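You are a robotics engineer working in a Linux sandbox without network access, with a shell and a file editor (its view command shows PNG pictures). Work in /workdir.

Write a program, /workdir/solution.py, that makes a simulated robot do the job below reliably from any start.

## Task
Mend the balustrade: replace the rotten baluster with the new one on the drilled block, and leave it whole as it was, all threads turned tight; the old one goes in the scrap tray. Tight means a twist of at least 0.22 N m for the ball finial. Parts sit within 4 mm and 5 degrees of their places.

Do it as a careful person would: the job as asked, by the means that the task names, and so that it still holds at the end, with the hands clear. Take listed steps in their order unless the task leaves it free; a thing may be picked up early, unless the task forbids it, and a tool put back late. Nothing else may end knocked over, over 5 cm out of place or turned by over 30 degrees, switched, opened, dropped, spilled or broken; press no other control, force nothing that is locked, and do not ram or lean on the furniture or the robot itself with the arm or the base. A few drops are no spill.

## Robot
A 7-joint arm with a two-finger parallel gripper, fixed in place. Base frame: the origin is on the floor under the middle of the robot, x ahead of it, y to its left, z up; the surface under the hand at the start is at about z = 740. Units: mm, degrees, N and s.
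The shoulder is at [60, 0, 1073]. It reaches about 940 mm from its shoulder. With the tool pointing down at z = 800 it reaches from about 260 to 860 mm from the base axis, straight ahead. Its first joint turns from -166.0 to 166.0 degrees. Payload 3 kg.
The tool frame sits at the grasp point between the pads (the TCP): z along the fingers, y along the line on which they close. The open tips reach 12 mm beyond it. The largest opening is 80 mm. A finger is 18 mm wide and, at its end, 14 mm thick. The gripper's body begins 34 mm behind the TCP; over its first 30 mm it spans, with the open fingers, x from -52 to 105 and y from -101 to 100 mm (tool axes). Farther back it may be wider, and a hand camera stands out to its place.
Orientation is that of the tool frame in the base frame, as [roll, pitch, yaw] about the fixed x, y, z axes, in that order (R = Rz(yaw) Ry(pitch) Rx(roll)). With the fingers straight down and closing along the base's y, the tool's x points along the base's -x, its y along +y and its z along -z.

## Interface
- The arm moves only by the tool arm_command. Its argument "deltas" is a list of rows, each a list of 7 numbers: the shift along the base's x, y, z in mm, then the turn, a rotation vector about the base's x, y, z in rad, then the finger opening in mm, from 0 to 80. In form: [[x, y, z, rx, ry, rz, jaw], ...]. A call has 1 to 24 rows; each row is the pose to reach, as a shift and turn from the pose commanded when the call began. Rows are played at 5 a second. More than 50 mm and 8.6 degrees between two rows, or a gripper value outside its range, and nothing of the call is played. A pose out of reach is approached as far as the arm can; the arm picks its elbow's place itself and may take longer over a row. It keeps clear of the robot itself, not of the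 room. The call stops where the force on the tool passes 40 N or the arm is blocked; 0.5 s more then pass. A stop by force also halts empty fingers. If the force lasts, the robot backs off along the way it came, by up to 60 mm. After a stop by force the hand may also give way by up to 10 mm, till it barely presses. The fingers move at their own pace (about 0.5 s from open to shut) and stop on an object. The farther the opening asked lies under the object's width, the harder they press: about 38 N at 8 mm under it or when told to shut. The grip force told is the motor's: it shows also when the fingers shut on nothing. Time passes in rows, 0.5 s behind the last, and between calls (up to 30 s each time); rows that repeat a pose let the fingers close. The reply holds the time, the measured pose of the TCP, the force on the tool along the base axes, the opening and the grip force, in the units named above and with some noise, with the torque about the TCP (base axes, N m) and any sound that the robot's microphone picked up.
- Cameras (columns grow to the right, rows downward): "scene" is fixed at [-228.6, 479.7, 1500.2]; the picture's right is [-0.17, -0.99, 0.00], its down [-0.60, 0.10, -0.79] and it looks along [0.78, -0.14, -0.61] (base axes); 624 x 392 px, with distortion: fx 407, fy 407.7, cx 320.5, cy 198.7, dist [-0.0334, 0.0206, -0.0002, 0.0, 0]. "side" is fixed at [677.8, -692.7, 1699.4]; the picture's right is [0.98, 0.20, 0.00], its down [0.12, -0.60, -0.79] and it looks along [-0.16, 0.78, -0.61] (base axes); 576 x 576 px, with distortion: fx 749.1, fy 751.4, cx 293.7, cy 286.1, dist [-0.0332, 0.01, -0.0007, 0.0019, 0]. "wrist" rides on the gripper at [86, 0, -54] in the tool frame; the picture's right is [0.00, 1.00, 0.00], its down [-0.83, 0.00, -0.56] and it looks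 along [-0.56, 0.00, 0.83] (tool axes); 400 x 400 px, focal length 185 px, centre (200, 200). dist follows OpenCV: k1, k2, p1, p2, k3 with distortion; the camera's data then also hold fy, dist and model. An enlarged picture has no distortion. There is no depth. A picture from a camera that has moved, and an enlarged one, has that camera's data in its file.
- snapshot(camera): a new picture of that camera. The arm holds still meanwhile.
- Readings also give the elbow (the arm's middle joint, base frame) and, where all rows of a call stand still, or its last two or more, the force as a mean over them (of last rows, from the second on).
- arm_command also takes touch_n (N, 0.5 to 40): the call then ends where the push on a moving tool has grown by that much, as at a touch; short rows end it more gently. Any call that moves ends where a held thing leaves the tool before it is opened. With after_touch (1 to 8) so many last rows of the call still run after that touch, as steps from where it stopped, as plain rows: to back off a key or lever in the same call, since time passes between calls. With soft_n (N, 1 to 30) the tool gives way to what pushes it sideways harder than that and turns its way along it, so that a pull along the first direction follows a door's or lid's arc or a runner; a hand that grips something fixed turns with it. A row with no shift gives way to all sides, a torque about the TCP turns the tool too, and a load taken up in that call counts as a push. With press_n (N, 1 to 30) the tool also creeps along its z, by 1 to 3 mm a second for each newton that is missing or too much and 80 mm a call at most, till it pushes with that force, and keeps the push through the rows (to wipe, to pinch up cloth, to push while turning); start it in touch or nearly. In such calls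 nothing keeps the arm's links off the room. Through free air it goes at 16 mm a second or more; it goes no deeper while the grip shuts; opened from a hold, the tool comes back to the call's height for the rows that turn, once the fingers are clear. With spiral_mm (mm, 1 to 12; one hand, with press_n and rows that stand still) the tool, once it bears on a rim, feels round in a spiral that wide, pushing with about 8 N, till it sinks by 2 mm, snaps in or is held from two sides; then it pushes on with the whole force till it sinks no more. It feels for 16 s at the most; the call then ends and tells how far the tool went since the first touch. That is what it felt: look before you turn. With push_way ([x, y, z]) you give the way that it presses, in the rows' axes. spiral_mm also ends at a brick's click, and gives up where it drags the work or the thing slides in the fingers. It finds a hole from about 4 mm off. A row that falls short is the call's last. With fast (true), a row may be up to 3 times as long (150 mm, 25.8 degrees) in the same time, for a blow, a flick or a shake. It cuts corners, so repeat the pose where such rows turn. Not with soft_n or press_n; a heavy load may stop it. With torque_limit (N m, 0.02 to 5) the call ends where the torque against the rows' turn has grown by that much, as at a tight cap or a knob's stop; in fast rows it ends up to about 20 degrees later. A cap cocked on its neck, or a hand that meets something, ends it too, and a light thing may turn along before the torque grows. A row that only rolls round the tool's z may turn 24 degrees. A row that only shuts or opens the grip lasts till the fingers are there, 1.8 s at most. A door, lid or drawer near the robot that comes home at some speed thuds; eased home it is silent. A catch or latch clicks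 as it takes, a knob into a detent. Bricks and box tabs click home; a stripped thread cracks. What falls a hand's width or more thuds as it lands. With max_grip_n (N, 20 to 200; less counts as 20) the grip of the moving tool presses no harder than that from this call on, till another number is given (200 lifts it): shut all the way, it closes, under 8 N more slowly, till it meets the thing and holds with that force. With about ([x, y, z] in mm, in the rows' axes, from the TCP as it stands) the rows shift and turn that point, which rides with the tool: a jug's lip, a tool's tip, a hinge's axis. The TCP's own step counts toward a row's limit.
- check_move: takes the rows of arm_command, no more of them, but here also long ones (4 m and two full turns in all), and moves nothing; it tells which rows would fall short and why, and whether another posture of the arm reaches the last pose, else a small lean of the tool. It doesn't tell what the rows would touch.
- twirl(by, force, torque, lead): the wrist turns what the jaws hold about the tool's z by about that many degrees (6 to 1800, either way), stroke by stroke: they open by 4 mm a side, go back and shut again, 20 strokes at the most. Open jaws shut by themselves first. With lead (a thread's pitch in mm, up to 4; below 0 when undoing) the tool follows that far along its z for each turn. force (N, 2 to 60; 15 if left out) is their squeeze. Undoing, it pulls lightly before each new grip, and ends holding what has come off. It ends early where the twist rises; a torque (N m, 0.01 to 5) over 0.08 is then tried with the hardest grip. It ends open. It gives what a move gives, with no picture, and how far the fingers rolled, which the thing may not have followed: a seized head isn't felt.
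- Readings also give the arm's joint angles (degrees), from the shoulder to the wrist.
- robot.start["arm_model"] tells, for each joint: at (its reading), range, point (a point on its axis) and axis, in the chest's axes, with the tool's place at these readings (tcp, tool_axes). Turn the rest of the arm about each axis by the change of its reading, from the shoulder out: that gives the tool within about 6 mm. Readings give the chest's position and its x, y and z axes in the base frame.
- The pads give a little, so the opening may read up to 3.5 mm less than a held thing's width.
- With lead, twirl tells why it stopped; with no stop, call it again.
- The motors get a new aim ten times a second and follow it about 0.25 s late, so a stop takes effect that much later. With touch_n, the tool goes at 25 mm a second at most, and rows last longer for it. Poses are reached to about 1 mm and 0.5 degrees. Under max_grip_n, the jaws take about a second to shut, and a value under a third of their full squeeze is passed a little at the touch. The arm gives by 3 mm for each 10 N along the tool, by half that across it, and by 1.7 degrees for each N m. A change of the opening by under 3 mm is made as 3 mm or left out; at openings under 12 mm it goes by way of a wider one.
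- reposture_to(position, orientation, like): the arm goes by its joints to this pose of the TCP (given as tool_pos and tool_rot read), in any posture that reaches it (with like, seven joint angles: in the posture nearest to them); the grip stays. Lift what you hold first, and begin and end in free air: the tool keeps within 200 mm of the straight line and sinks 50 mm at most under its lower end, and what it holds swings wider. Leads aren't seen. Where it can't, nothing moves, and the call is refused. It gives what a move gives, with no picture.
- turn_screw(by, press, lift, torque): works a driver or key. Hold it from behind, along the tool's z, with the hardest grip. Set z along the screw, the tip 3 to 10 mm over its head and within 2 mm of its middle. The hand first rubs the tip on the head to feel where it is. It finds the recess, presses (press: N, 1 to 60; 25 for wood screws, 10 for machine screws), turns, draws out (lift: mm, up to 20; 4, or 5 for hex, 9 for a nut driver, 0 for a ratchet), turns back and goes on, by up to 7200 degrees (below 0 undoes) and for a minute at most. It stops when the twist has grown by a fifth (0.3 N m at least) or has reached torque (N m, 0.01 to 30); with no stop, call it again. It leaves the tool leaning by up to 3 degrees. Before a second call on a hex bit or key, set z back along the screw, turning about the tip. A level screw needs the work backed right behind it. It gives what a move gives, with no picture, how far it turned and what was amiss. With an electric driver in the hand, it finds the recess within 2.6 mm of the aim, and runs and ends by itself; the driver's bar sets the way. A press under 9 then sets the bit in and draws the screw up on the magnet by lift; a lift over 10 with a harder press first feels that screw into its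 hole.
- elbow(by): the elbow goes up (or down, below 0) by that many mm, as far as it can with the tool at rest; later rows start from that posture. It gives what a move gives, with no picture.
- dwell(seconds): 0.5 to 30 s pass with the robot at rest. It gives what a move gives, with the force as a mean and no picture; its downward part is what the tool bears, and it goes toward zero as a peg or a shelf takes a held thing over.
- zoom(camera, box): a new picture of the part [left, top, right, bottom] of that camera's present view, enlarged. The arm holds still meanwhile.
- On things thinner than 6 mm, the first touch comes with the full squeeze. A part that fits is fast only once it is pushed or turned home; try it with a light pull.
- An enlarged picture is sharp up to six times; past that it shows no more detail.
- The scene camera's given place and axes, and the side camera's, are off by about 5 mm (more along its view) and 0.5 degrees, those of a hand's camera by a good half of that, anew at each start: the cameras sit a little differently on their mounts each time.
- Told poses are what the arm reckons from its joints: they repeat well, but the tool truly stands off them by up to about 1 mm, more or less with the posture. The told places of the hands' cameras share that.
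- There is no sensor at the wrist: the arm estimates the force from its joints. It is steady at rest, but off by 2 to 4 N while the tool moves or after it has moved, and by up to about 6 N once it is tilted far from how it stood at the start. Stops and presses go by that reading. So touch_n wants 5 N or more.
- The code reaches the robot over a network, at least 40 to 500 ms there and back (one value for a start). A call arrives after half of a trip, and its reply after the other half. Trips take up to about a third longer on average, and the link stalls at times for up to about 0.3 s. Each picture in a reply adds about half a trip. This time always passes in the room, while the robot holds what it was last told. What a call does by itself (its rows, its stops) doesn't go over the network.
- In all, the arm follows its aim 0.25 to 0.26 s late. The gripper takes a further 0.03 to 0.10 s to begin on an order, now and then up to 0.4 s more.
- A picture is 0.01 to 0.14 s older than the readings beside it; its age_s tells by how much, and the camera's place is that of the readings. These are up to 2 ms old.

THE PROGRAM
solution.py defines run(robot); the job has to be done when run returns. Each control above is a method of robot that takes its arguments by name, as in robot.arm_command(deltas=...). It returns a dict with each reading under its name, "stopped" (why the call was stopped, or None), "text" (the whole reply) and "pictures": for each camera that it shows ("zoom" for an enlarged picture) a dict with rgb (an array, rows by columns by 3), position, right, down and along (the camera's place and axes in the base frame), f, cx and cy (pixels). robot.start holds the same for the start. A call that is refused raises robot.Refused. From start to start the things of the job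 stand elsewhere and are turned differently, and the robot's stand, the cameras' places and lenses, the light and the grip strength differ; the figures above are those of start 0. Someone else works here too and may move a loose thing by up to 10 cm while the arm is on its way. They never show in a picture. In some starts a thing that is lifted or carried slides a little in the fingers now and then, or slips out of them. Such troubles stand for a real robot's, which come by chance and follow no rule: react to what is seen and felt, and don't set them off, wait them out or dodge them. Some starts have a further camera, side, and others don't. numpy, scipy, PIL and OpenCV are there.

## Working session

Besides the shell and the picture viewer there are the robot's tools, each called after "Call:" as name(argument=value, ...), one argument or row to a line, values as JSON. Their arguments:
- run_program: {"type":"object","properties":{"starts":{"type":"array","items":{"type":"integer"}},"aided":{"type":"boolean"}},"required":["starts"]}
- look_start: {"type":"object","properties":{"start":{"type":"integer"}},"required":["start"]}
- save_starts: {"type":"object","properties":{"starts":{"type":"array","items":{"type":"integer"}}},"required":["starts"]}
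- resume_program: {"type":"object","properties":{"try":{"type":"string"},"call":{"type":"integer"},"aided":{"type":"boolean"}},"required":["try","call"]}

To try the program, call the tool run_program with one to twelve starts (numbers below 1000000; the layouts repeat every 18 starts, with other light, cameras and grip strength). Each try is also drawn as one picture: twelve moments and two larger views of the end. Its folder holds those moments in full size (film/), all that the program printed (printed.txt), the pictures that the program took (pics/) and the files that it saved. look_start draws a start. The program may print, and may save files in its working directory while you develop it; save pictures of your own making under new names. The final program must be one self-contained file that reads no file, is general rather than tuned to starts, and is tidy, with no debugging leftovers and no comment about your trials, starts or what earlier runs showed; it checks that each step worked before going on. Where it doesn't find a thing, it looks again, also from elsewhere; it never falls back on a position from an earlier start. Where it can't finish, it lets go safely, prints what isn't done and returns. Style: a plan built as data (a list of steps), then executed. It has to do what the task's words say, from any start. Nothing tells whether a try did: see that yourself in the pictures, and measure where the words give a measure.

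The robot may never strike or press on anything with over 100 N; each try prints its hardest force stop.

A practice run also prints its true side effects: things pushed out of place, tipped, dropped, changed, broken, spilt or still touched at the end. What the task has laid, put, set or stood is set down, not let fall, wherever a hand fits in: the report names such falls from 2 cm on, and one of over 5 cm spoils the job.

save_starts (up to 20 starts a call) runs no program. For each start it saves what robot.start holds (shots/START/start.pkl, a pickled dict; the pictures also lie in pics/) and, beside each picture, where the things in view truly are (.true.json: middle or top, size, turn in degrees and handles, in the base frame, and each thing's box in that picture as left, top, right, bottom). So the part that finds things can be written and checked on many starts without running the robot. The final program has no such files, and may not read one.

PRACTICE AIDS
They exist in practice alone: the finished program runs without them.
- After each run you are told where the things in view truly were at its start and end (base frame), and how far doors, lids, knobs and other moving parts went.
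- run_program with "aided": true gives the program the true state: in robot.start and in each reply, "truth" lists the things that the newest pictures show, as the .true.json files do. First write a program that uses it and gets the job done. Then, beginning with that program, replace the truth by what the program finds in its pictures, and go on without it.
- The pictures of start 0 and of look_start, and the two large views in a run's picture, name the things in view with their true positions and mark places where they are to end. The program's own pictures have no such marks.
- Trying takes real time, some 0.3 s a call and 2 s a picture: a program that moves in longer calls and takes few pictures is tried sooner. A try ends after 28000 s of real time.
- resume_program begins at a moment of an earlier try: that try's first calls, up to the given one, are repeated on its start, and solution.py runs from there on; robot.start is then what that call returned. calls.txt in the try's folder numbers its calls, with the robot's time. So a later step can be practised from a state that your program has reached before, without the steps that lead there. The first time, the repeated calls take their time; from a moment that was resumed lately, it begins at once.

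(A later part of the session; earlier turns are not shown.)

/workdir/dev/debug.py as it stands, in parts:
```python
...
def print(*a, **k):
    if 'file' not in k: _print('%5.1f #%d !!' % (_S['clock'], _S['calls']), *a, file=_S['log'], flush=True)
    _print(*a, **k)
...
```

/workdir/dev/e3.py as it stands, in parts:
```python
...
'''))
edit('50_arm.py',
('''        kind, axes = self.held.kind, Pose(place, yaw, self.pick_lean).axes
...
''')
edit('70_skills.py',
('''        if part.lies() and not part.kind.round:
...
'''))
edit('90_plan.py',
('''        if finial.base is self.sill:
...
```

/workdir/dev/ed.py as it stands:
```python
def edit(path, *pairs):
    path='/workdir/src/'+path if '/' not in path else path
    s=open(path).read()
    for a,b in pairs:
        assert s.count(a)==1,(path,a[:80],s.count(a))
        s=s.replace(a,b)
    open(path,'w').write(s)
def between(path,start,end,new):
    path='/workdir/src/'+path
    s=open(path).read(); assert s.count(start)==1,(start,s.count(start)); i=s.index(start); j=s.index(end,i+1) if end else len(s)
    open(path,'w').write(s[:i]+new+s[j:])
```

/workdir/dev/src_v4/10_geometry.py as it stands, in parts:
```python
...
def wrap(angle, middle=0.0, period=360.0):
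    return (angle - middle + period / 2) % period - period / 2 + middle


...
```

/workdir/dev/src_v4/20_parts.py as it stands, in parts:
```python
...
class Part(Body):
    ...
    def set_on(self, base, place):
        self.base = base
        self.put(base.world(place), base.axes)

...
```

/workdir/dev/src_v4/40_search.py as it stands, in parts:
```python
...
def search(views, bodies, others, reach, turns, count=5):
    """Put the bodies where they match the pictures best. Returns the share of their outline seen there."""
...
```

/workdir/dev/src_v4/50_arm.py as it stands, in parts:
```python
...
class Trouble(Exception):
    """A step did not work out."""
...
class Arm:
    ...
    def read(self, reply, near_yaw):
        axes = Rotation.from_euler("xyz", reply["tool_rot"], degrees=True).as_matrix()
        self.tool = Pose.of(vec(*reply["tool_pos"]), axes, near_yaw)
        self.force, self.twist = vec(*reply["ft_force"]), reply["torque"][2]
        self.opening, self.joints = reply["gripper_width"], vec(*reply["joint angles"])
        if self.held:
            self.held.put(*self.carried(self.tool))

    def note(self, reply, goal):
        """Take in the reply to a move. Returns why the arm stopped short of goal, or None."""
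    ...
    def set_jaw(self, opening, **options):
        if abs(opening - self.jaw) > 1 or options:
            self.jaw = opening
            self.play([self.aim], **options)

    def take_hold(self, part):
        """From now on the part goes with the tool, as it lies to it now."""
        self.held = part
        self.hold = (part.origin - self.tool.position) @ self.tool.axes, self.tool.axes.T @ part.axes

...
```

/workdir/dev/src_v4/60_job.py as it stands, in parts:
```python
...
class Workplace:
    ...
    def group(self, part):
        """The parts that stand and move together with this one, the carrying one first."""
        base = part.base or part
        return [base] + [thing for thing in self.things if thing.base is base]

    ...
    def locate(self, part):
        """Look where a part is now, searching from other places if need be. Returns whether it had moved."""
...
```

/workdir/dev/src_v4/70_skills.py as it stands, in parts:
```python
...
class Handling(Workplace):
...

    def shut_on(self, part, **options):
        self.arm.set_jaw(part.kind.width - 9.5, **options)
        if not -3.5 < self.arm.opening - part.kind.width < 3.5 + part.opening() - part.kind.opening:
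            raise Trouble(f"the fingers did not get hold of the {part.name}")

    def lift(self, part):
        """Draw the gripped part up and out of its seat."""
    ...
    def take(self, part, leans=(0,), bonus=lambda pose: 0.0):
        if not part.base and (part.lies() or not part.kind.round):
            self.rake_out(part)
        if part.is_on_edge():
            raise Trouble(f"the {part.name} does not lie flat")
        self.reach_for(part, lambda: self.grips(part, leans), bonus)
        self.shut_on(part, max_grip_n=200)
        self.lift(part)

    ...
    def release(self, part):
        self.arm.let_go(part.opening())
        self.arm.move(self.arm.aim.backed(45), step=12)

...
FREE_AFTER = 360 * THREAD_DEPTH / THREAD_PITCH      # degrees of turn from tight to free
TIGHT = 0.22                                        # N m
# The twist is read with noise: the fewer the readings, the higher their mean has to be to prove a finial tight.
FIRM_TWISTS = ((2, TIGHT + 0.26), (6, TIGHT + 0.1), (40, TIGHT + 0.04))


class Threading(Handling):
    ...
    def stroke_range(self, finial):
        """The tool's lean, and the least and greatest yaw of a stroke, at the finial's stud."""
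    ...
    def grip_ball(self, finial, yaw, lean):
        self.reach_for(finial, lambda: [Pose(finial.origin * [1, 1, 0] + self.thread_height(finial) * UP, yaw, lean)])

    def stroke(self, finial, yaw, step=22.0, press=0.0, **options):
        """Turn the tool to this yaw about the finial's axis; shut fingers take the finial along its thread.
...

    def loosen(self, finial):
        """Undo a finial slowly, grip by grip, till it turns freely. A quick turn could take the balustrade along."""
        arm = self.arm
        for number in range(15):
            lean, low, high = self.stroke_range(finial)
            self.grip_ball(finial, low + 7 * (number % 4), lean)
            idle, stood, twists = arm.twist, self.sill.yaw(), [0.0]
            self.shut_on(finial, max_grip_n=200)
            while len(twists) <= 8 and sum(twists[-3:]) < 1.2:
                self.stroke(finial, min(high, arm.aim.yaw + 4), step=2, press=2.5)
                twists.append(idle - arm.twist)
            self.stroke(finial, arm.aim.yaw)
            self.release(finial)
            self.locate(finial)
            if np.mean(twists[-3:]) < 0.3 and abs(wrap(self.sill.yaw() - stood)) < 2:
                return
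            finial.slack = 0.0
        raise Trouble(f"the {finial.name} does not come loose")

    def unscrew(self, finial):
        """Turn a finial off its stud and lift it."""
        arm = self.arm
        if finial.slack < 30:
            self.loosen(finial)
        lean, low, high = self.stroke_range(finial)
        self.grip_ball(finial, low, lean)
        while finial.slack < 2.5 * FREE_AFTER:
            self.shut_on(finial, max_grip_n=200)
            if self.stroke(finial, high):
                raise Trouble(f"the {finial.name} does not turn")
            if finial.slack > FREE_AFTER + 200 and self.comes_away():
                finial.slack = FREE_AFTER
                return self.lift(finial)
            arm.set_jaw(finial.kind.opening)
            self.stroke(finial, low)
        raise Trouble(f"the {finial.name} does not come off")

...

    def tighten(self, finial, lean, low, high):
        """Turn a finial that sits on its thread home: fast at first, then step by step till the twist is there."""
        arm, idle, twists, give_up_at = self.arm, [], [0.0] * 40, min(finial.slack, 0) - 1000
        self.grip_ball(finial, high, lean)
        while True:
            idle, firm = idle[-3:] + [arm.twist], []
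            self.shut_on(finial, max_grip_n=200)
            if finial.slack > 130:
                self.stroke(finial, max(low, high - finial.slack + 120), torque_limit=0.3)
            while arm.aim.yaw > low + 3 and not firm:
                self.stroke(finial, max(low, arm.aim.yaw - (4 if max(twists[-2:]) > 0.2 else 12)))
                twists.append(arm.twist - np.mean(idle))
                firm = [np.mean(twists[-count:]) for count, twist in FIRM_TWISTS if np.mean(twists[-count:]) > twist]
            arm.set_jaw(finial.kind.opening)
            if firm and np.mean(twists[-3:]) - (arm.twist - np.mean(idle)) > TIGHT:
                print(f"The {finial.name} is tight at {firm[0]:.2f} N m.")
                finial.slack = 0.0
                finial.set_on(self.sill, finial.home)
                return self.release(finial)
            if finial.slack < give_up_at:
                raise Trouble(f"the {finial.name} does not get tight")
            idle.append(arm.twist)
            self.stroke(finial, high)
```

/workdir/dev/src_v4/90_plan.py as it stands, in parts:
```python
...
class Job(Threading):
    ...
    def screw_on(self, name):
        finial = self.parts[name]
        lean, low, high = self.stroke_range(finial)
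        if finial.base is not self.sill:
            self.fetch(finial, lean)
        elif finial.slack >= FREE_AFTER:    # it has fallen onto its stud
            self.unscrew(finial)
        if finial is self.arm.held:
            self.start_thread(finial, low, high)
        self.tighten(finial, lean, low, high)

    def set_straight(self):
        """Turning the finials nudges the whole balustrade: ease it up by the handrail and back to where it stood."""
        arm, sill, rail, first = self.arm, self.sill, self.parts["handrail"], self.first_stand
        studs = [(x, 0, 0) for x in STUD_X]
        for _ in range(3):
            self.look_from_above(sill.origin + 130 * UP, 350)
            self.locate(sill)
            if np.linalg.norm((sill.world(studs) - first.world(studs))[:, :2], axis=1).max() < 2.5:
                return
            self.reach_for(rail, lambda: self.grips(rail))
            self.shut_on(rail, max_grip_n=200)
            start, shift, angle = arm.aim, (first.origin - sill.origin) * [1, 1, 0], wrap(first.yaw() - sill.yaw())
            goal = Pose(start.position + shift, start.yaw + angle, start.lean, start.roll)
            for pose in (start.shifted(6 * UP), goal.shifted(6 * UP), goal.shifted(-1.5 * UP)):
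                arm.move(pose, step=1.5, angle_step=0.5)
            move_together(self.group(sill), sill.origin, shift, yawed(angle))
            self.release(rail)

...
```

```bash
cd /workdir && python3 - <<'EOF'
import sys; sys.path.insert(0,'dev')
from ed import *
edit('70_skills.py',
('''    def shut_on(self, part, **options):
        self.arm.set_jaw(part.kind.width - 9.5, **options)
''','''    def shut_on(self, part):
        self.arm.squeeze(part.kind.width - 9.5)
'''),
('''        self.shut_on(part, max_grip_n=200)
        self.lift(part)''','''        self.shut_on(part)
        self.lift(part)'''),
('''            self.shut_on(finial, max_grip_n=200)
            if self.stroke(finial, high):''','''            self.shut_on(finial)
            if self.stroke(finial, high):'''),
('''TIGHT = 0.22                                        # N m
# The twist is read with noise: the fewer the readings, the higher their mean has to be to prove a finial tight.
FIRM_TWISTS = ((2, TIGHT + 0.26), (6, TIGHT + 0.1), (40, TIGHT + 0.04))
''','''NEARLY_HOME = 45.0                                  # degrees before tight, from where the turning is slow
TIGHT = 0.22                                        # N m
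'''))
between('70_skills.py','    def loosen(self, finial):','    def unscrew(self, finial):','''    def inch(self, finial, way, offset=0.0):
        """One grip of small steps, undoing (way 1) or tightening (-1); bearing down keeps the balustrade in place.

        Returns the twist that the fingers held at the end, and whether the balustrade has turned along all the same.
        """
        arm = self.arm
        lean, low, high = self.stroke_range(finial)
        self.grip_ball(finial, (low + high) / 2 - 16 * way + offset, lean)
        idle, stood, twists = arm.twist, self.sill.yaw(), []
        self.shut_on(finial)
        while len(twists) < 8 and sum(twists[-3:]) < 1.5:
            self.stroke(finial, arm.aim.yaw + 4 * way, step=2, press=2.5)
            twists.append(way * (idle - arm.twist))
        self.stroke(finial, arm.aim.yaw)
        loaded = arm.twist
        arm.set_jaw(finial.kind.opening)    # the reading's own error stays the same while the arm is at rest
        twist = way * (arm.twist - loaded)
        self.release(finial)
        self.locate(finial)
        return twist, way * wrap(self.sill.yaw() - stood) > 3

    def loosen(self, finial):
        """Undo a finial slowly, grip by grip, till it turns freely. A quick turn could take the balustrade along."""
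        for number in range(15):
            twist, dragged = self.inch(finial, 1, 7 * (number % 4) - 10)
            if twist < TIGHT and not dragged:
                return
            finial.slack = 0.0
        raise Trouble(f"the {finial.name} does not come loose")

''')
between('70_skills.py','    def tighten(self, finial, lean, low, high):',None,'''    def spin_down(self, finial):
        """Turn a finial down its thread in quick strokes, till it is nearly home or the twist rises."""
        lean, low, high = self.stroke_range(finial)
        self.grip_ball(finial, high, lean)
        while True:
            self.shut_on(finial)
            stopped = self.stroke(finial, max(low, high - finial.slack + NEARLY_HOME - 5), torque_limit=0.3)
            if stopped or finial.slack < NEARLY_HOME:
                return self.release(finial)
            self.arm.set_jaw(finial.kind.opening)
            self.stroke(finial, high)

    def tighten(self, finial):
        """Turn a finial that sits on its thread home. Turning the whole balustrade takes more than a tight one asks."""
        for _ in range(30):
            if finial.slack > NEARLY_HOME:
                self.spin_down(finial)
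            twist, dragged = self.inch(finial, -1)
            if twist > TIGHT + 0.1 or dragged:
                print(f"The {finial.name} is tight; it held {twist:.2f} N m.")
                finial.slack = 0.0
                return finial.set_on(self.sill, finial.home)
        raise Trouble(f"the {finial.name} does not get tight")
''')
edit('90_plan.py',('self.tighten(finial, lean, low, high)','self.tighten(finial)'),('self.shut_on(rail, max_grip_n=200)','self.shut_on(rail)'))
edit('50_arm.py',('''    def take_hold(self, part):''','''    def squeeze(self, opening):
        """Shut the fingers in small steps, so that neither strikes what is between them."""
        steps = np.linspace(self.jaw, opening, max(1, int(abs(self.jaw - opening) / 3.3)) + 1)[1:]
        self.jaw = opening
        self.note(self.robot.arm_command(deltas=[[0.0] * 6 + [float(step)] for step in steps], max_grip_n=200), self.aim)

    def take_hold(self, part):'''))
EOF
grep -n "class Bench" -A75 src/40_search.py; sh dev/mk.sh 057_start125 11 16
```

```text
85:class Bench:
86-    """Where the bench top is free, and how high the things on it stand that have no model."""
87-
88-    MIDDLE, REACH, CELL, TALL = vec(250, 0, 0), 850.0, 10.0, 270.0
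89-
90-    def __init__(self, views, known, z):
91-        self.z = z
92-        self.grid = level_grid(self.MIDDLE, self.REACH, self.CELL, z)
93-        # The bright hand tints the picture near it, so that part counts half.
94-        masks = [(view.clear_of([]) + cv2.erode(view.clear_of([]), np.ones((131, 41)))) / 2 for view in views]
95-        height = np.full(self.grid.shape[:2], self.TALL)
96-        for level in np.arange(self.TALL - 15, -1, -15):
97-            open_air = [view.tint_at("bench", self.grid + level * UP, mask)[0] for view, mask in zip(views, masks)]
98-            height[np.sum(open_air, axis=0) > 0.9] = level
99-        patches, _ = ndimage.label(ndimage.binary_opening(height == 0, np.ones((5, 5))))
100-        large = (np.bincount(patches.ravel()) > 150)[patches] & (patches > 0)
101-        top = cv2.fillConvexPoly(np.zeros(large.shape, np.uint8), cv2.convexHull(np.argwhere(large)[:, ::-1]), 1) > 0
102-        height[self.distance_to(known) < 30] = 0
103-        height = ndimage.grey_opening(height, 2)
104-        self.room = self.distance_from(~top | (height > 0))
105-        radius = np.linalg.norm(self.grid[..., :2] - SHOULDER[:2], axis=2)
106-        beyond = top[self.cells(SHOULDER + 0.85 * (self.grid - SHOULDER))] & (radius > 760)
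107-        height[(ndimage.distance_transform_edt(top) < 3) & ~beyond | (radius > 1000)] = 0
108-        self.height = height
109-        flank = ndimage.minimum_filter(height, 3)
110-        self.points = np.vstack([(self.grid + level * UP)[(height >= level) & (flank < level + 15)]
111-                                 for level in np.arange(15, self.TALL + 1, 15)])
112-
113-    def cells(self, points):
114-        index = np.rint((points[..., :2] - self.grid[0, 0, :2]) / self.CELL).astype(int)
115-        return tuple(np.moveaxis(np.clip(index, 0, len(self.grid) - 1), -1, 0))
116-
117-    def distance_to(self, bodies):
118-        """For each cell, how far it lies from the ground that the bodies cover."""
119-        covered = np.zeros(self.grid.shape[:2], bool)
120-        for body in bodies:
121-            covered[self.cells(body.fill(7))] = True
122-        return self.distance_from(covered)
123-
124-    def distance_from(self, cells):
125-        return ndimage.distance_transform_edt(~cells) * self.CELL
057_start125
551.1 #309 == 11 screw the second finial tight
```

Call:
resume_program(
  try="057_start125",
  call=309,
)

```text
start 125: the program ran to its end; ended at 959 s after 240 calls; force stops 0; side effects: none; picture: runs/066_start125/film.png
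truly, at the start (base frame, mm): balustrade sill middle [491.0, 188.0, 846.0], turned -47.0 degrees; baluster middle [435.0, 248.0, 841.0], turned -47.0 degrees; baluster middle [747.0, 67.0, 829.0], turned -26.0 degrees; baluster middle [509.0, 169.0, 841.0], turned -47.0 degrees; baluster middle [546.0, 129.0, 841.0], turned -47.0 degrees; drilled rail middle [491.0, 188.0, 913.0], turned -47.0 degrees; handrail middle [491.0, 188.0, 931.0], turned -47.0 degrees; ball finial middle [398.0, 287.0, 965.0], turned -47.0 degrees; ball finial middle [583.0, 90.0, 965.0], turned -47.0 degrees; rotten baluster middle [472.0, 208.0, 841.0], turned -47.0 degrees; scrap tray top [289.0, 430.0, 744.0], turned -45.0 degrees
truly, at the end (base frame, mm): balustrade sill middle [491.0, 187.0, 846.0], turned -47.0 degrees; baluster middle [436.0, 246.0, 841.0], turned -47.0 degrees; baluster middle [473.0, 207.0, 841.0], turned 61.0 degrees; baluster middle [510.0, 167.0, 841.0], turned -48.0 degrees; baluster middle [547.0, 128.0, 841.0], turned -48.0 degrees; drilled rail middle [492.0, 187.0, 913.0], turned -47.0 degrees; handrail middle [491.0, 188.0, 931.0], turned -47.0 degrees; ball finial middle [399.0, 285.0, 965.0], turned -153.0 degrees; ball finial middle [584.0, 88.0, 965.0], turned -72.0 degrees; rotten baluster middle [285.0, 428.0, 757.0], turned -41.0 degrees; scrap tray top [289.0, 430.0, 744.0], turned -45.0 degrees
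The second finial is tight; it held 0.61 N m.
The first finial is tight; it held 0.45 N m.
The balustrade is mended.
```

```bash
cd /workdir && cat > dev/tw.py <<'EOF'
import re,glob,sys
for f in sorted(glob.glob('runs/%s*/log.txt'%sys.argv[1])):
    out=[]
    for l in open(f):
        if re.search(r'== (2|3|11|12) ',l): out.append('\n   ')
        m=re.search(r'Tz (\S+) w (\S+)',l)
        if not m:
            if 'locate' in l and '<inch' in l: pass
            continue
        if 'shut_on<inch' in l: out.append('|')
        if 'stroke<inch' in l: out.append('%d'%round(100*float(m.group(1))))
        if 'set_jaw<inch' in l or re.search(r' inch<(loosen|tighten)<\S+ 1 ',l) and float(m.group(2))>40: out.append('o%d'%round(100*float(m.group(1))))
        if 'torque_limit' in l and 'stopped' in l: out.append('L!')
    print(f[5:17],' '.join(out))
EOF
python3 dev/tw.py 066; cat runs/066*/printed.txt
```

```text
066_start125 
    o29 o28 
    o-6 o6
The second finial is tight; it held 0.61 N m.
The first finial is tight; it held 0.45 N m.
The balustrade is mended.
```

```bash
cd /workdir && grep -v 'spin_down' runs/066*/log.txt | sed -n '16,62p' | sed -E 's/ +/ /g; s/\[ /[/g; s/ J .*//' | cut -c1-130
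```

```text
580.6 #325 fit3 sight_guides<start_thread v4 guides 1 0.79 [488.6 194.1 738.6] yaw 136.5 tilt 0.0 d [-0.3 -0.8 0. ] 
582.2 #326 hop<hover<start_thread 2 [390.3 286. 985.1] F [-1.2 0.5 1.5] Tz 0.06 w 33.3
582.2 #327 fit4 check_hold<hover v5 second finial 1 0.97 [389.4 286.7 984.9] yaw -75.9 tilt 0.6 d [-1.5 -0. -0.1] 
583.8 #328 move<hover<start_thread 1 [391.2 285.6 984.9] F [-1.5 -1. 1.6] Tz 0.18 w 33.3
584.6 #329 move<hover<start_thread 1 [391.2 286.9 984.9] F [-0.8 0.2 1. ] Tz 0.04 w 33.3
586.3 #330 start_thread<screw_on<f 4 {'touch_n': 8} [392.5 287.1 978.8] F [0.5 -0.4 3.2] Tz 0.18 w 33.3 stopped in row 4: the forc
591.7 #331 screw_on<f<g 24 [391.6 287. 978.1] F [3.8 -0.7 6.2] Tz 0.15 w 33.0
595.1 #332 screw_on<f<g 14 [391.6 287.1 977.7] F [-0.7 1.5 9.5] Tz 0.23 w 33.0
596.0 #333 move<start_thread<screw_on 1 [391.6 287.1 977.7] F [0.4 2. 7.2] Tz 0.22 w 33.0
596.8 #334 move<comes_away<start_thread 1 [391.5 287. 977.7] F [2.3 2.8 0.2] Tz 0.21 w 33.0
597.7 #335 move<comes_away<start_thread 1 [391.6 287.1 977.7] F [-2.2 2. 7.9] Tz 0.19 w 33.0
599.1 #336 let_go<start_thread<screw_on 1 [391.6 287.1 977.7] F [-1.1 2.1 2.7] Tz 0.19 w 52.2
599.1 #336 choose reach_for 11 [230.9 0. 0. ]
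605.1 #337 hop<travel<reach_for 24 [390.2 286.6 1018.1] F [-2.5 -1.3 0.5] Tz 0.1 w 52.2
608.4 #338 hop<travel<reach_for 13 [390.1 286.4 1040.6] F [-0.5 1.1 3.2] Tz 0.17 w 52.2
608.4 #339 fit5 confirm<locate v6 sill 8 0.79 [488.7 195.5 738.6] yaw 137.0 tilt 0.0 d [0.1 1.4 -0. ] 
608.4 #339 fit6 confirm<locate v6 second finial 1 0.91 [389.5 287. 976.2] yaw 137.0 tilt 0.1 d [-0.6 -0.5 0.4] 
609.8 #340 hop<reach_for<grip_ball 2 [389. 286.4 1017.8] F [-0.8 1.8 2.5] Tz 0.18 w 52.2
612.6 #342 fit7 confirm<reach_for v7 second finial 1 0.88 [390.5 287.9 977.1] yaw 137.0 tilt 0.1 d [1.1 0.8 0.8] 
613.7 #343 move<reach_for<grip_ball 1 [390.1 287.5 975.7] F [-1.1 0.1 2.3] Tz 0.19 w 52.2
687.3 #371 choose reach_for 17 [102.1 0. 0. ]
689.3 #372 hop<travel<reach_for 5 [389.6 287.5 1034.6] F [-1.3 0.9 -0.1] Tz 0.14 w 52.2
689.3 #373 fit8 confirm<locate v8 sill 8 0.92 [488.3 196.9 739.3] yaw 137.5 tilt 0.0 d [-0.4 1.4 0.7] 
689.3 #373 fit9 confirm<locate v8 second finial 1 0.92 [389. 287.7 970.3] yaw 137.5 tilt 0.1 d [-0.3 -0.8 0.2] 
690.7 #374 hop<reach_for<grip_ball 2 [388.3 287.6 1012. ] F [-2. 0.5 0.5] Tz 0.16 w 52.2
693.5 #375 reach_for<grip_ball<inch 9 {'touch_n': 8} [388.5 287.4 970.1] F [-2. 0. 1.2] Tz 0.21 w 52.2
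693.5 #376 fit10 confirm<reach_for v9 second finial 1 0.97 [388.9 287.3 970.7] yaw 137.5 tilt 0.3 d [-0.1 -0.4 0.4] 
694.6 #377 move<reach_for<grip_ball 1 [388.4 286.4 970.3] F [-1.1 1.3 2. ] Tz 0.06 w 52.2
697.0 #378 inch<tighten<screw_on 8 {'max_grip_n': 200} [388.9 286.7 970.4] F [-2.4 1.4 1.3] Tz 0.06 w 33.6
698.0 #379 inch<tighten<screw_on 2 [388.9 286.7 970.4] F [-3.4 -3. 7.9] Tz 0.1 w 33.6
699.0 #380 inch<tighten<screw_on 2 [388.9 286.7 970.3] F [-1.1 -0.7 8.9] Tz 0.07 w 33.6
700.1 #381 inch<tighten<screw_on 2 [388.9 286.8 970.3] F [-3.5 -2.2 8.7] Tz 0.04 w 33.6
701.1 #382 inch<tighten<screw_on 2 [388.9 286.7 970.3] F [-2.1 -0.7 8.7] Tz 0.17 w 33.6
702.1 #383 inch<tighten<screw_on 2 [388.8 286.7 970.3] F [-4. 0. 9.7] Tz 0.24 w 33.6
703.2 #384 inch<tighten<screw_on 2 [388.8 286.7 970.2] F [-3. -2.3 8.1] Tz 0.18 w 33.6
704.2 #385 inch<tighten<screw_on 2 [388.8 286.7 970.2] F [-1.9 -1.9 7.3] Tz 0.25 w 33.6
705.2 #386 inch<tighten<screw_on 2 [388.8 286.8 970.2] F [-0.9 -3. 8.8] Tz 0.14 w 33.6
706.1 #387 inch<tighten<screw_on 1 [388.8 286.7 970.2] F [0.3 -1.5 2.1] Tz 0.23 w 33.6
707.1 #388 inch<tighten<screw_on 1 [388.8 286.7 970.2] F [-1.3 0.4 1.7] Tz 0.29 w 51.6
708.6 #389 move<release<inch 4 [387.8 286.9 1014.9] F [-1.6 -1.3 0.6] Tz 0.11 w 51.6
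708.6 #390 fit11 confirm<locate v10 sill 8 0.89 [487.4 196.7 739.6] yaw 137.5 tilt 0.0 d [-0.9 -0.3 0.4] 
708.6 #390 fit12 confirm<locate v10 second finial 1 0.93 [387.9 287.1 970.7] yaw 137.5 tilt 0.3 d [-0.1 0.1 0.3] 
708.6 #390 choose reach_for 17 [102.3 0. 0. ]
711.0 #391 hop<travel<reach_for 5 [387.6 287.3 1035.9] F [-1.6 0.1 1.1] Tz 0.12 w 51.6
711.0 #392 fit13 confirm<locate v11 sill 8 0.92 [487.7 196.9 739.6] yaw 137.5 tilt 0.0 d [0.3 0.2 0. ] 
711.0 #392 fit14 confirm<locate v11 second finial 1 0.92 [388.2 287.3 970.7] yaw 137.5 tilt 0.3 d [0.1 0.1 0. ] 
712.4 #393 hop<reach_for<grip_ball 2 [387.3 287.2 1012.5] F [-0.4 0.8 2.2] Tz 0.09 w 51.6
```

```bash
cd /workdir && cat > dev/tw.py <<'EOF'
import re,glob,sys
for f in sorted(glob.glob('runs/%s*/log.txt'%sys.argv[1])):
    out=[]
    for l in open(f):
        if re.search(r'== (2|3|11|12) ',l): out.append('\n   ')
        m=re.search(r'Tz (\S+) w (\S+)',l)
        if not m: continue
        if re.search(r' inch<(loosen|tighten)',l):
            out.append(('| ' if 'max_grip' in l else 'o' if float(m.group(2))>40 else '')+'%d'%round(100*float(m.group(1))))
        if 'torque_limit' in l and 'stopped' in l: out.append('L!')
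    print(f[5:17],' '.join(out))
EOF
python3 dev/tw.py 066; grep 'confirm<locate.* sill' runs/066*/log.txt | awk '{print $10,$11,$12,$13,$14}' | tr '\n' ';'
```

```text
066_start125 
    | 6 10 7 4 17 24 18 25 14 23 o29 | 23 20 24 35 16 15 64 87 92 89 o28 
    | 8 13 24 16 7 28 16 14 7 1 o-6 | 18 33 13 30 1 30 64 66 67 51 o6
194.9 738.6] yaw 136.5 tilt;195.5 738.6] yaw 137.0 tilt;196.9 739.3] yaw 137.5 tilt;196.7 739.6] yaw 137.5 tilt;196.9 739.6] yaw 137.5 tilt;196.3 739.5] yaw 137.5 tilt;195.8 738.6] yaw 137.6 tilt;195.6 738.5] yaw 137.6 tilt;195.8 738.5] yaw 137.6 tilt;195.5 738.4] yaw 137.2 tilt;196.5 739.2] yaw 137.1 tilt;196.5 739. ] yaw 137.1;196.1 739.4] yaw 137.0 tilt;195.9 739.4] yaw 136.9 tilt;196.2 739.4] yaw 136.8 tilt;197.4 739. ] yaw 136.8;186.5 738.9] yaw 133.2 tilt;186.2 739.1] yaw 133.2 tilt;186.6 739.2] yaw 133.2 tilt;
```

```bash
cd /workdir && cat > dev/drops.py <<'EOF'
import re,glob,sys,numpy as np
num=lambda s: np.array([float(x) for x in s.split()])
for f in sorted(glob.glob('runs/%s*/log.txt'%(sys.argv[1] if len(sys.argv)>1 else ''))):
    L=open(f).read().split('\n')
    for i,l in enumerate(L):
        m=re.search(r'!! .*: (the (.*) slipped out|dropped (.*?)( at .*)?)$',l)
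        if not m: continue
        name=m.group(2) or m.group(3)
        if len(sys.argv)>2 and sys.argv[2] not in name: continue
        p=next((num(re.search(r'\[([^]]*)\] F',x).group(1)) for x in L[i::-1] if '] F' in x),None)
        res='?'
        for x in L[i+1:]:
            if 'not to be found' in x: res='NOT FOUND'; break
            k=re.search(r'confirm<(locate|scrap) v\d+ %s \d \S+ \[([^]]*)\] yaw \S+ tilt (\S+)'%name,x)
            if k: q=num(k.group(2)); res='%s tilt %s dist %.0f'%(q.round(),k.group(3),np.linalg.norm((q-p)[:2])); break
        print(f[5:17],'real' if m.group(2) else 'test',name,p.round(),res)
EOF
python3 dev/drops.py '' finial; python3 dev/drops.py | grep real | grep -v finial
```

```text
024_start12/ real first finial [ 525.  317. 1054.] [441. 455. 758.] tilt 85.0 dist 161
034_start21/ test first finial [ 581.  482. 1054.] ?
034_start24/ test first finial [ 823.  290. 1038.] ?
034_start28/ test first finial [ 844.  108. 1032.] [1054.  -74.  757.] tilt 85.9 dist 277
034_start32/ test first finial [ 404.  234. 1035.] [404. 235. 977.] tilt 0.4 dist 1
034_start32/ test second finial [ 672.  258. 1048.] ?
039_start38/ test first finial [ 760. -170.  824.] NOT FOUND
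039_start39/ test first finial [339. 270. 844.] NOT FOUND
039_start39/ test second finial [ 298.  644. 1053.] NOT FOUND
039_start41/ test first finial [ 629.  352. 1054.] [619. 600. 757.] tilt 85.8 dist 248
039_start41/ test second finial [ 356.  406. 1054.] [347. 366. 757.] tilt 86.0 dist 41
039_start41/ test first finial [202. 356. 889.] [267. 417. 758.] tilt 86.0 dist 89
039_start42/ test first finial [ 803.  110. 1056.] ?
039_start42/ test second finial [ 589.  347. 1209.] ?
057_start124 real second finial [319. 630. 951.] [260. 591. 770.] tilt 0.1 dist 71
014_start0/l real rotten baluster [365. 579. 780.] ?
015_start0/l real rotten baluster [368. 580. 777.] ?
015_start13/ real drilled rail [560. -11. 937.] ?
015_start5/l real rotten baluster [ 88. 725. 777.] ?
016_start0/l real rotten baluster [368. 582. 777.] ?
018_start0/l real handrail [420. 249. 911.] ?
021_start3/l real handrail [200. 648. 879.] [204. 646. 750.] tilt 1.7 dist 5
024_start14/ real rotten baluster [ 773. -188. 1038.] ?
037_start37/ real handrail [720.  50. 871.] NOT FOUND
037_start37/ real rotten baluster [443. 417. 827.] NOT FOUND
057_start117 real handrail [320. 669. 805.] [321. 679. 750.] tilt 0.2 dist 10
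057_start118 real drilled rail [ 683.  345. 1040.] NOT FOUND
057_start118 real new baluster [ 701.  189. 1155.] NOT FOUND
057_start122 real drilled rail [533. 247. 953.] [533. 245. 912.] tilt 0.3 dist 2
057_start124 real new baluster [ 697.  244. 1153.] [661. 300. 753.] tilt 90.0 dist 66
```

```bash
cd /workdir && sed -n '416,533p' runs/057_start118/log.txt | grep 'rate<' | awk '{print $3,$5,$9,$10,$11,$12,$13,$14,$15,$16,$17}' | sed 's/\[ /[/' | awk '$3>0.3' | cut -c1-80; cat dev/t_rest.py; sed -n 1,84p src/40_search.py
```

```text
fit153 v45 0.64 [724.9 255.7 747.6] yaw 156.9 tilt 90.0 d
fit154 v45 0.52 [739.2 236. 778.1] yaw -39.8 tilt 90.1 d
fit155 v45 0.51 [769.3 182.7 768.5] yaw 73.8 tilt 74.5 d
fit156 v45 0.42 [687.2 262.6 800.3] yaw 17.7 tilt 76.5 d
fit157 v45 0.38 [702.2 228.9 803.1] yaw -178.3 tilt 43.4 d
fit158 v45 0.42 [694.1 232.7 827.1] yaw -175.2 tilt 38.1 d
fit159 v45 0.53 [700.6 210.4 821. ] yaw -147.7 tilt 18.9
fit160 v45 0.49 [692.2 210.3 851.4] yaw -132.8 tilt 24.2 d
fit163 v48 0.48 [740.1 243.4 750.1] yaw 143.5 tilt 90.0 d
fit164 v48 0.39 [737.3 236. 780.8] yaw 140.9 tilt 90.0 d
fit165 v48 0.52 [743.3 242.8 758. ] yaw -40.6 tilt 71.1
fit166 v48 0.42 [742.6 243.9 787.1] yaw 140.5 tilt 77.0 d
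fit167 v48 0.40 [727.3 236.1 796.7] yaw 155.5 tilt 56.8 d
fit168 v48 0.32 [747.3 223.3 814.8] yaw 123.1 tilt 41.7 d
fit170 v48 0.31 [749.9 210.3 828.8] yaw 59.0 tilt 21.8 d
fit174 v50 0.37 [959.3 -144.6 751.4] yaw -41.8 tilt 90.0
fit175 v50 0.49 [521. 538. 792.] yaw -141.0 tilt 89.8 d
fit176 v50 0.45 [524.9 534. 792. ] yaw 34.7 tilt 82.1
fit177 v50 0.51 [524.2 537.4 804.1] yaw -143.4 tilt 80.1 d
fit178 v50 0.46 [993.5 -112.1 798.1] yaw -119.0 tilt 49.7
fit179 v50 0.49 [524.9 519.5 827.9] yaw -132.4 tilt 47.2 d
fit180 v50 0.45 [523.8 534.2 808.1] yaw -20.6 tilt 22.8 d
fit181 v50 0.47 [535.4 484.7 852.1] yaw -96.5 tilt 25.0 d
fit184 v53 0.43 [544.3 526.4 755.8] yaw 37.9 tilt 90.1 d
fit185 v53 0.45 [536.5 520.8 788. ] yaw 38.5 tilt 90.1
fit186 v53 0.38 [531.5 527.9 786.2] yaw -138.9 tilt 76.9 d
fit187 v53 0.47 [536.3 520.9 791.7] yaw -140.1 tilt 83.1 d
fit188 v53 0.37 [537.9 525.6 775.9] yaw -131.5 tilt 59.8 d
fit189 v53 0.32 [528.6 521.1 810.9] yaw 27.7 tilt 68.5 d
fit190 v53 0.35 [544.4 510.5 785.7] yaw -97.7 tilt 26.5 d
fit195 v61 0.39 [426.1 644.7 754.8] yaw -156.6 tilt 89.8 d
fit196 v61 0.44 [522.4 536.8 791.4] yaw -143.6 tilt 90.1 d
fit197 v61 0.47 [525.3 534.7 789.3] yaw 33.9 tilt 81.6 d
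fit198 v61 0.43 [526.9 531.1 795.7] yaw 35.9 tilt 77.6 d
fit199 v61 0.41 [526.2 525.1 800.7] yaw -130.2 tilt 70.2 d
fit200 v61 0.35 [515.4 525.5 832.2] yaw 24.8 tilt 63.5 d
fit202 v61 0.36 [909.6 -200.5 852. ] yaw -77.1 tilt
fit205 v64 0.46 [543.4 527. 756.4] yaw 38.0 tilt 90.0 d
fit206 v64 0.46 [536.3 521. 787.3] yaw 38.2 tilt 89.9 d
fit207 v64 0.39 [530.1 529.1 788.9] yaw -139.6 tilt 78.6 d
fit208 v64 0.49 [536.3 520.7 791.6] yaw -139.9 tilt 83.9 d
fit209 v64 0.43 [537.2 526.1 776.2] yaw -131.3 tilt 58.6 d
fit210 v64 0.33 [528.3 521.1 810.7] yaw 28.1 tilt 68.7 d
fit212 v64 0.33 [483.2 574.7 826.6] yaw -117.3 tilt 33.4 d
fit216 v66 0.59 [760.4 180.3 752.7] yaw 48.4 tilt 90.0 d
fit217 v66 0.55 [737.1 236.2 780.6] yaw -38.4 tilt 90.1 d
fit218 v66 0.53 [769.1 184.5 761.8] yaw 72.5 tilt 72.6 d
fit219 v66 0.38 [693.6 250.1 801.3] yaw -169.8 tilt 64.0 d
fit220 v66 0.48 [703.2 230.1 796.1] yaw 179.0 tilt 46.7 d
fit221 v66 0.39 [689.6 237.4 827.5] yaw -158.0 tilt 50.6 d
fit222 v66 0.43 [722.7 185.2 809.8] yaw 69.2 tilt 25.9 d
fit223 v66 0.48 [691.2 209.4 853.9] yaw -130.9 tilt 23.5 d
fit226 v69 0.45 [737.4 248.8 763.7] yaw 149.9 tilt 89.9 d
fit227 v69 0.38 [745.1 245.9 779.5] yaw 143.1 tilt 89.5 d
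fit228 v69 0.51 [743.2 242.6 757.4] yaw -39.1 tilt 70.6 d
fit229 v69 0.41 [742.6 243.9 786.9] yaw 139.9 tilt 77.6 d
fit230 v69 0.94 [737.3 236.5 781.4] yaw 140.4 tilt 78.9 d
fit233 v69 0.32 [748.6 210.3 832.6] yaw 58.2 tilt 19.7 d
exec(open('/workdir/dev/st.py').read())
import time,re
def case(run,k,name,marker):
    d=glob.glob(f'/workdir/runs/{run}*')[0]; rec=pickle.load(open(d+'/rec.pkl','rb')); fits=pickle.load(open(d+'/fits.pkl','rb'))
    L=open(d+'/log.txt').read(); L=L[L.index(marker):]
    n=int(re.search(r'fit(\d+) confirm<find_anew',L)[1]); f=fits[n]; j=state(run,k); j.cloud={}
    c=Camera(); c.shift,c.rotation,c.bench_colour=f['cam']; views=[mkview(rec[v],c) for v in f['views']]
    p=j.parts[name]; p.base=None
    for t,pose in zip(j.group(j.sill),f['after']): t.put(*pose)
    for o in f['others']:
        if o[0] in j.parts: j.parts[o[0]].put(*o[1:])
    t=time.time(); s=j.find_rest(views,p,200)
    tr=[x for x in rec[f['views'][-1]]['truth'] if x['name'].split()[-1]==name.split()[-1] and 'centre' in x]; tr=min(tr,key=lambda x:np.linalg.norm(x['centre']-p.origin))
    print(run,name,'%.2f'%s,p.origin,'yaw %.0f tilt %.0f'%(p.yaw(),p.tilt()),'slope %.0f'%math.degrees(math.asin(p.axes[2,0])),'edge',p.is_on_edge(),p.base and p.base.name,'| true',tr['centre'],tr['yaw'],tr['tilt'],'%.0fs'%(time.time()-t),'ease %.0f'%j.ease(p,j.obstacles([p])),flush=True)
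    return j,p,views
if __name__=='__main__':
  ims=[]
  for a in (('039_start39',4,'handrail','dropped handrail'),('039_start40',10,'handrail','dropped handrail'),('039_start43',10,'handrail','dropped handrail'),('034_start19',4,'handrail','dropped handrail'),('039_start41',4,'handrail','dropped handrail'),('034_start21',4,'handrail','dropped handrail')):
    j,p,v=case(*a); ims.append(draw(v[0],[p],j.things,1))
  sheet(ims,3)
def level_grid(middle, reach, cell, z):
    """Points at height z on a square grid about middle; the first index runs along x."""
    steps = np.arange(-round(reach / cell), round(reach / cell) + 1) * cell
    x, y = np.meshgrid(middle[0] + steps, middle[1] + steps, indexing="ij")
    return np.dstack([x, y, np.full_like(x, z)])


def likely_places(views, bodies, others, reach, turns, count):
    """Shifts and turns on the level that put the bodies on their tint, and their surroundings off it."""
    lead, random, cell = bodies[0], np.random.default_rng(0), 5.0 if reach > 200 else 3.0
    inside = np.vstack([body.fill(7) for body in bodies if body.tint == lead.tint]) - lead.origin
    around = inside[random.integers(len(inside), size=2000)] + [15 * heading(a) for a in random.uniform(0, 360, 2000)]
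    around = around[cKDTree(inside).query(around)[0] > 11][:80]
    points = np.vstack([inside[random.integers(len(inside), size=120)], around])
    weights = np.r_[np.full(120, 1 / 120), np.full(len(around), -0.7 / len(around))]
    heights = np.round((lead.origin[2] + points[:, 2]) / 8) * 8
    rim, half = int(np.hypot(points[:, 0], points[:, 1]).max() / cell) + 2, round(reach / cell)
    hiding = [body for body in others if not isinstance(body.solids[0], Pan)]
    levels, masks = {}, [cv2.erode(view.clear_of(hiding), np.ones((5, 5))) for view in views]
    for z in set(heights):
        grid = level_grid(lead.origin, (half + rim) * cell, cell, z)
        tint, seen = np.sum([view.tint_at(lead.tint, grid, mask) for view, mask in zip(views, masks)], axis=0)
        levels[z] = ((tint + 0.06) / (seen + 0.3)).astype(np.float32)
    scores = np.zeros((len(turns), 2 * half + 1, 2 * half + 1), np.float32)
    for score, angle in zip(scores, turns):
        corners = np.rint(points @ yawed(angle).T / cell).astype(int) + rim
        for (i, j, _), z, weight in zip(corners, heights, weights):
            score += np.float32(weight) * levels[z][i:i + 2 * half + 1, j:j + 2 * half + 1]
    away = np.linalg.norm((level_grid(lead.origin, half * cell, cell, 0) - SHOULDER)[..., :2], axis=2)
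    scores[:, (away < 200) | (away > 1000)] = -1
    places, apart = [], round(20 / cell)
    for _ in range(count):
        k, i, j = np.unravel_index(np.argmax(scores), scores.shape)
        places.append((float(scores[k, i, j]), vec(i - half, j - half, 0) * cell, turns[k]))
        scores[max(k - 2, 0):k + 3, max(i - apart, 0):i + apart + 1, max(j - apart, 0):j + apart + 1] = -1
    return [place for place in places if place[0] > max(0.15, 0.6 * places[0][0])]


def tint_share(views, body, others, name):
    """How much of what the pictures show of a body has this tint."""
    total = np.array([0.0, 3.0])
    for view in views:
        points = body.fill(6)
        points = points[::1 + len(points) // 300]
        for other in others:
            points = points[~other.blocks(points, view.eye)] if other is not body else points
        if len(points):
            inner = view.clear_of([]) * cv2.erode(view.clear_of([]) - view.clear_of([body]), np.ones((3, 3)))
            total += np.sum(view.tint_at(name, points[None], inner), axis=(1, 2))
    return total[0] / total[1]


def search(views, bodies, others, reach, turns, count=5):
    """Put the bodies where they match the pictures best. Returns the share of their outline seen there."""
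    start = [body.pose() for body in bodies]
    best = (0.0, 0.0, start)
    for score, shift, angle in likely_places(views, bodies, others, reach, turns, count):
        move_together(bodies, start[0][0], shift, yawed(angle))
        seen = fit(views, bodies, others, (8, 8, 0, 0, 0, 6 if len(turns) > 1 else 0))
        best = max(best, (seen + score, seen, [body.pose() for body in bodies]), key=lambda b: b[0])
        for body, pose in zip(bodies, start):
            body.put(*pose)
    for body, pose in zip(bodies, best[2]):
        body.put(*pose)
    return best[1]


def fit_held(view, part, others, tool_axes):
    """Fit a part that may have slid down between the fingers or swung about their line. Returns the share seen."""
    (origin, axes), line, found = part.pose(), tool_axes[:, 1], []
    for swung in (0, -4, 4, -14, 14, -28, 28):
        for slid, play in ((0, 1), (3, 2), (7, 2), (11, 2), (15, 2), (20, 3)):
            part.put(origin - slid * UP, turn(math.radians(swung) * line) @ axes)
            seen = fit([view], [part], others, (1 + play, 0.5, play, 0.3, play + abs(swung) / 4, 0.3), tool_axes)
            change = (np.linalg.norm(part.origin - origin) + 0.5 * angle_between(part.axes[:, 2], axes[:, 2])
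                      + 10 * angle_between(part.axes @ axes.T @ line, line))
            found.append((seen + 0.5 * tint_share([view], part, [], part.tint) - 0.004 * change, seen, part.pose()))
        _, seen, pose = max(found, key=lambda entry: entry[0])
        if seen > 0.75 and swung > 0:
            break
    part.put(*pose)
    return seen
```

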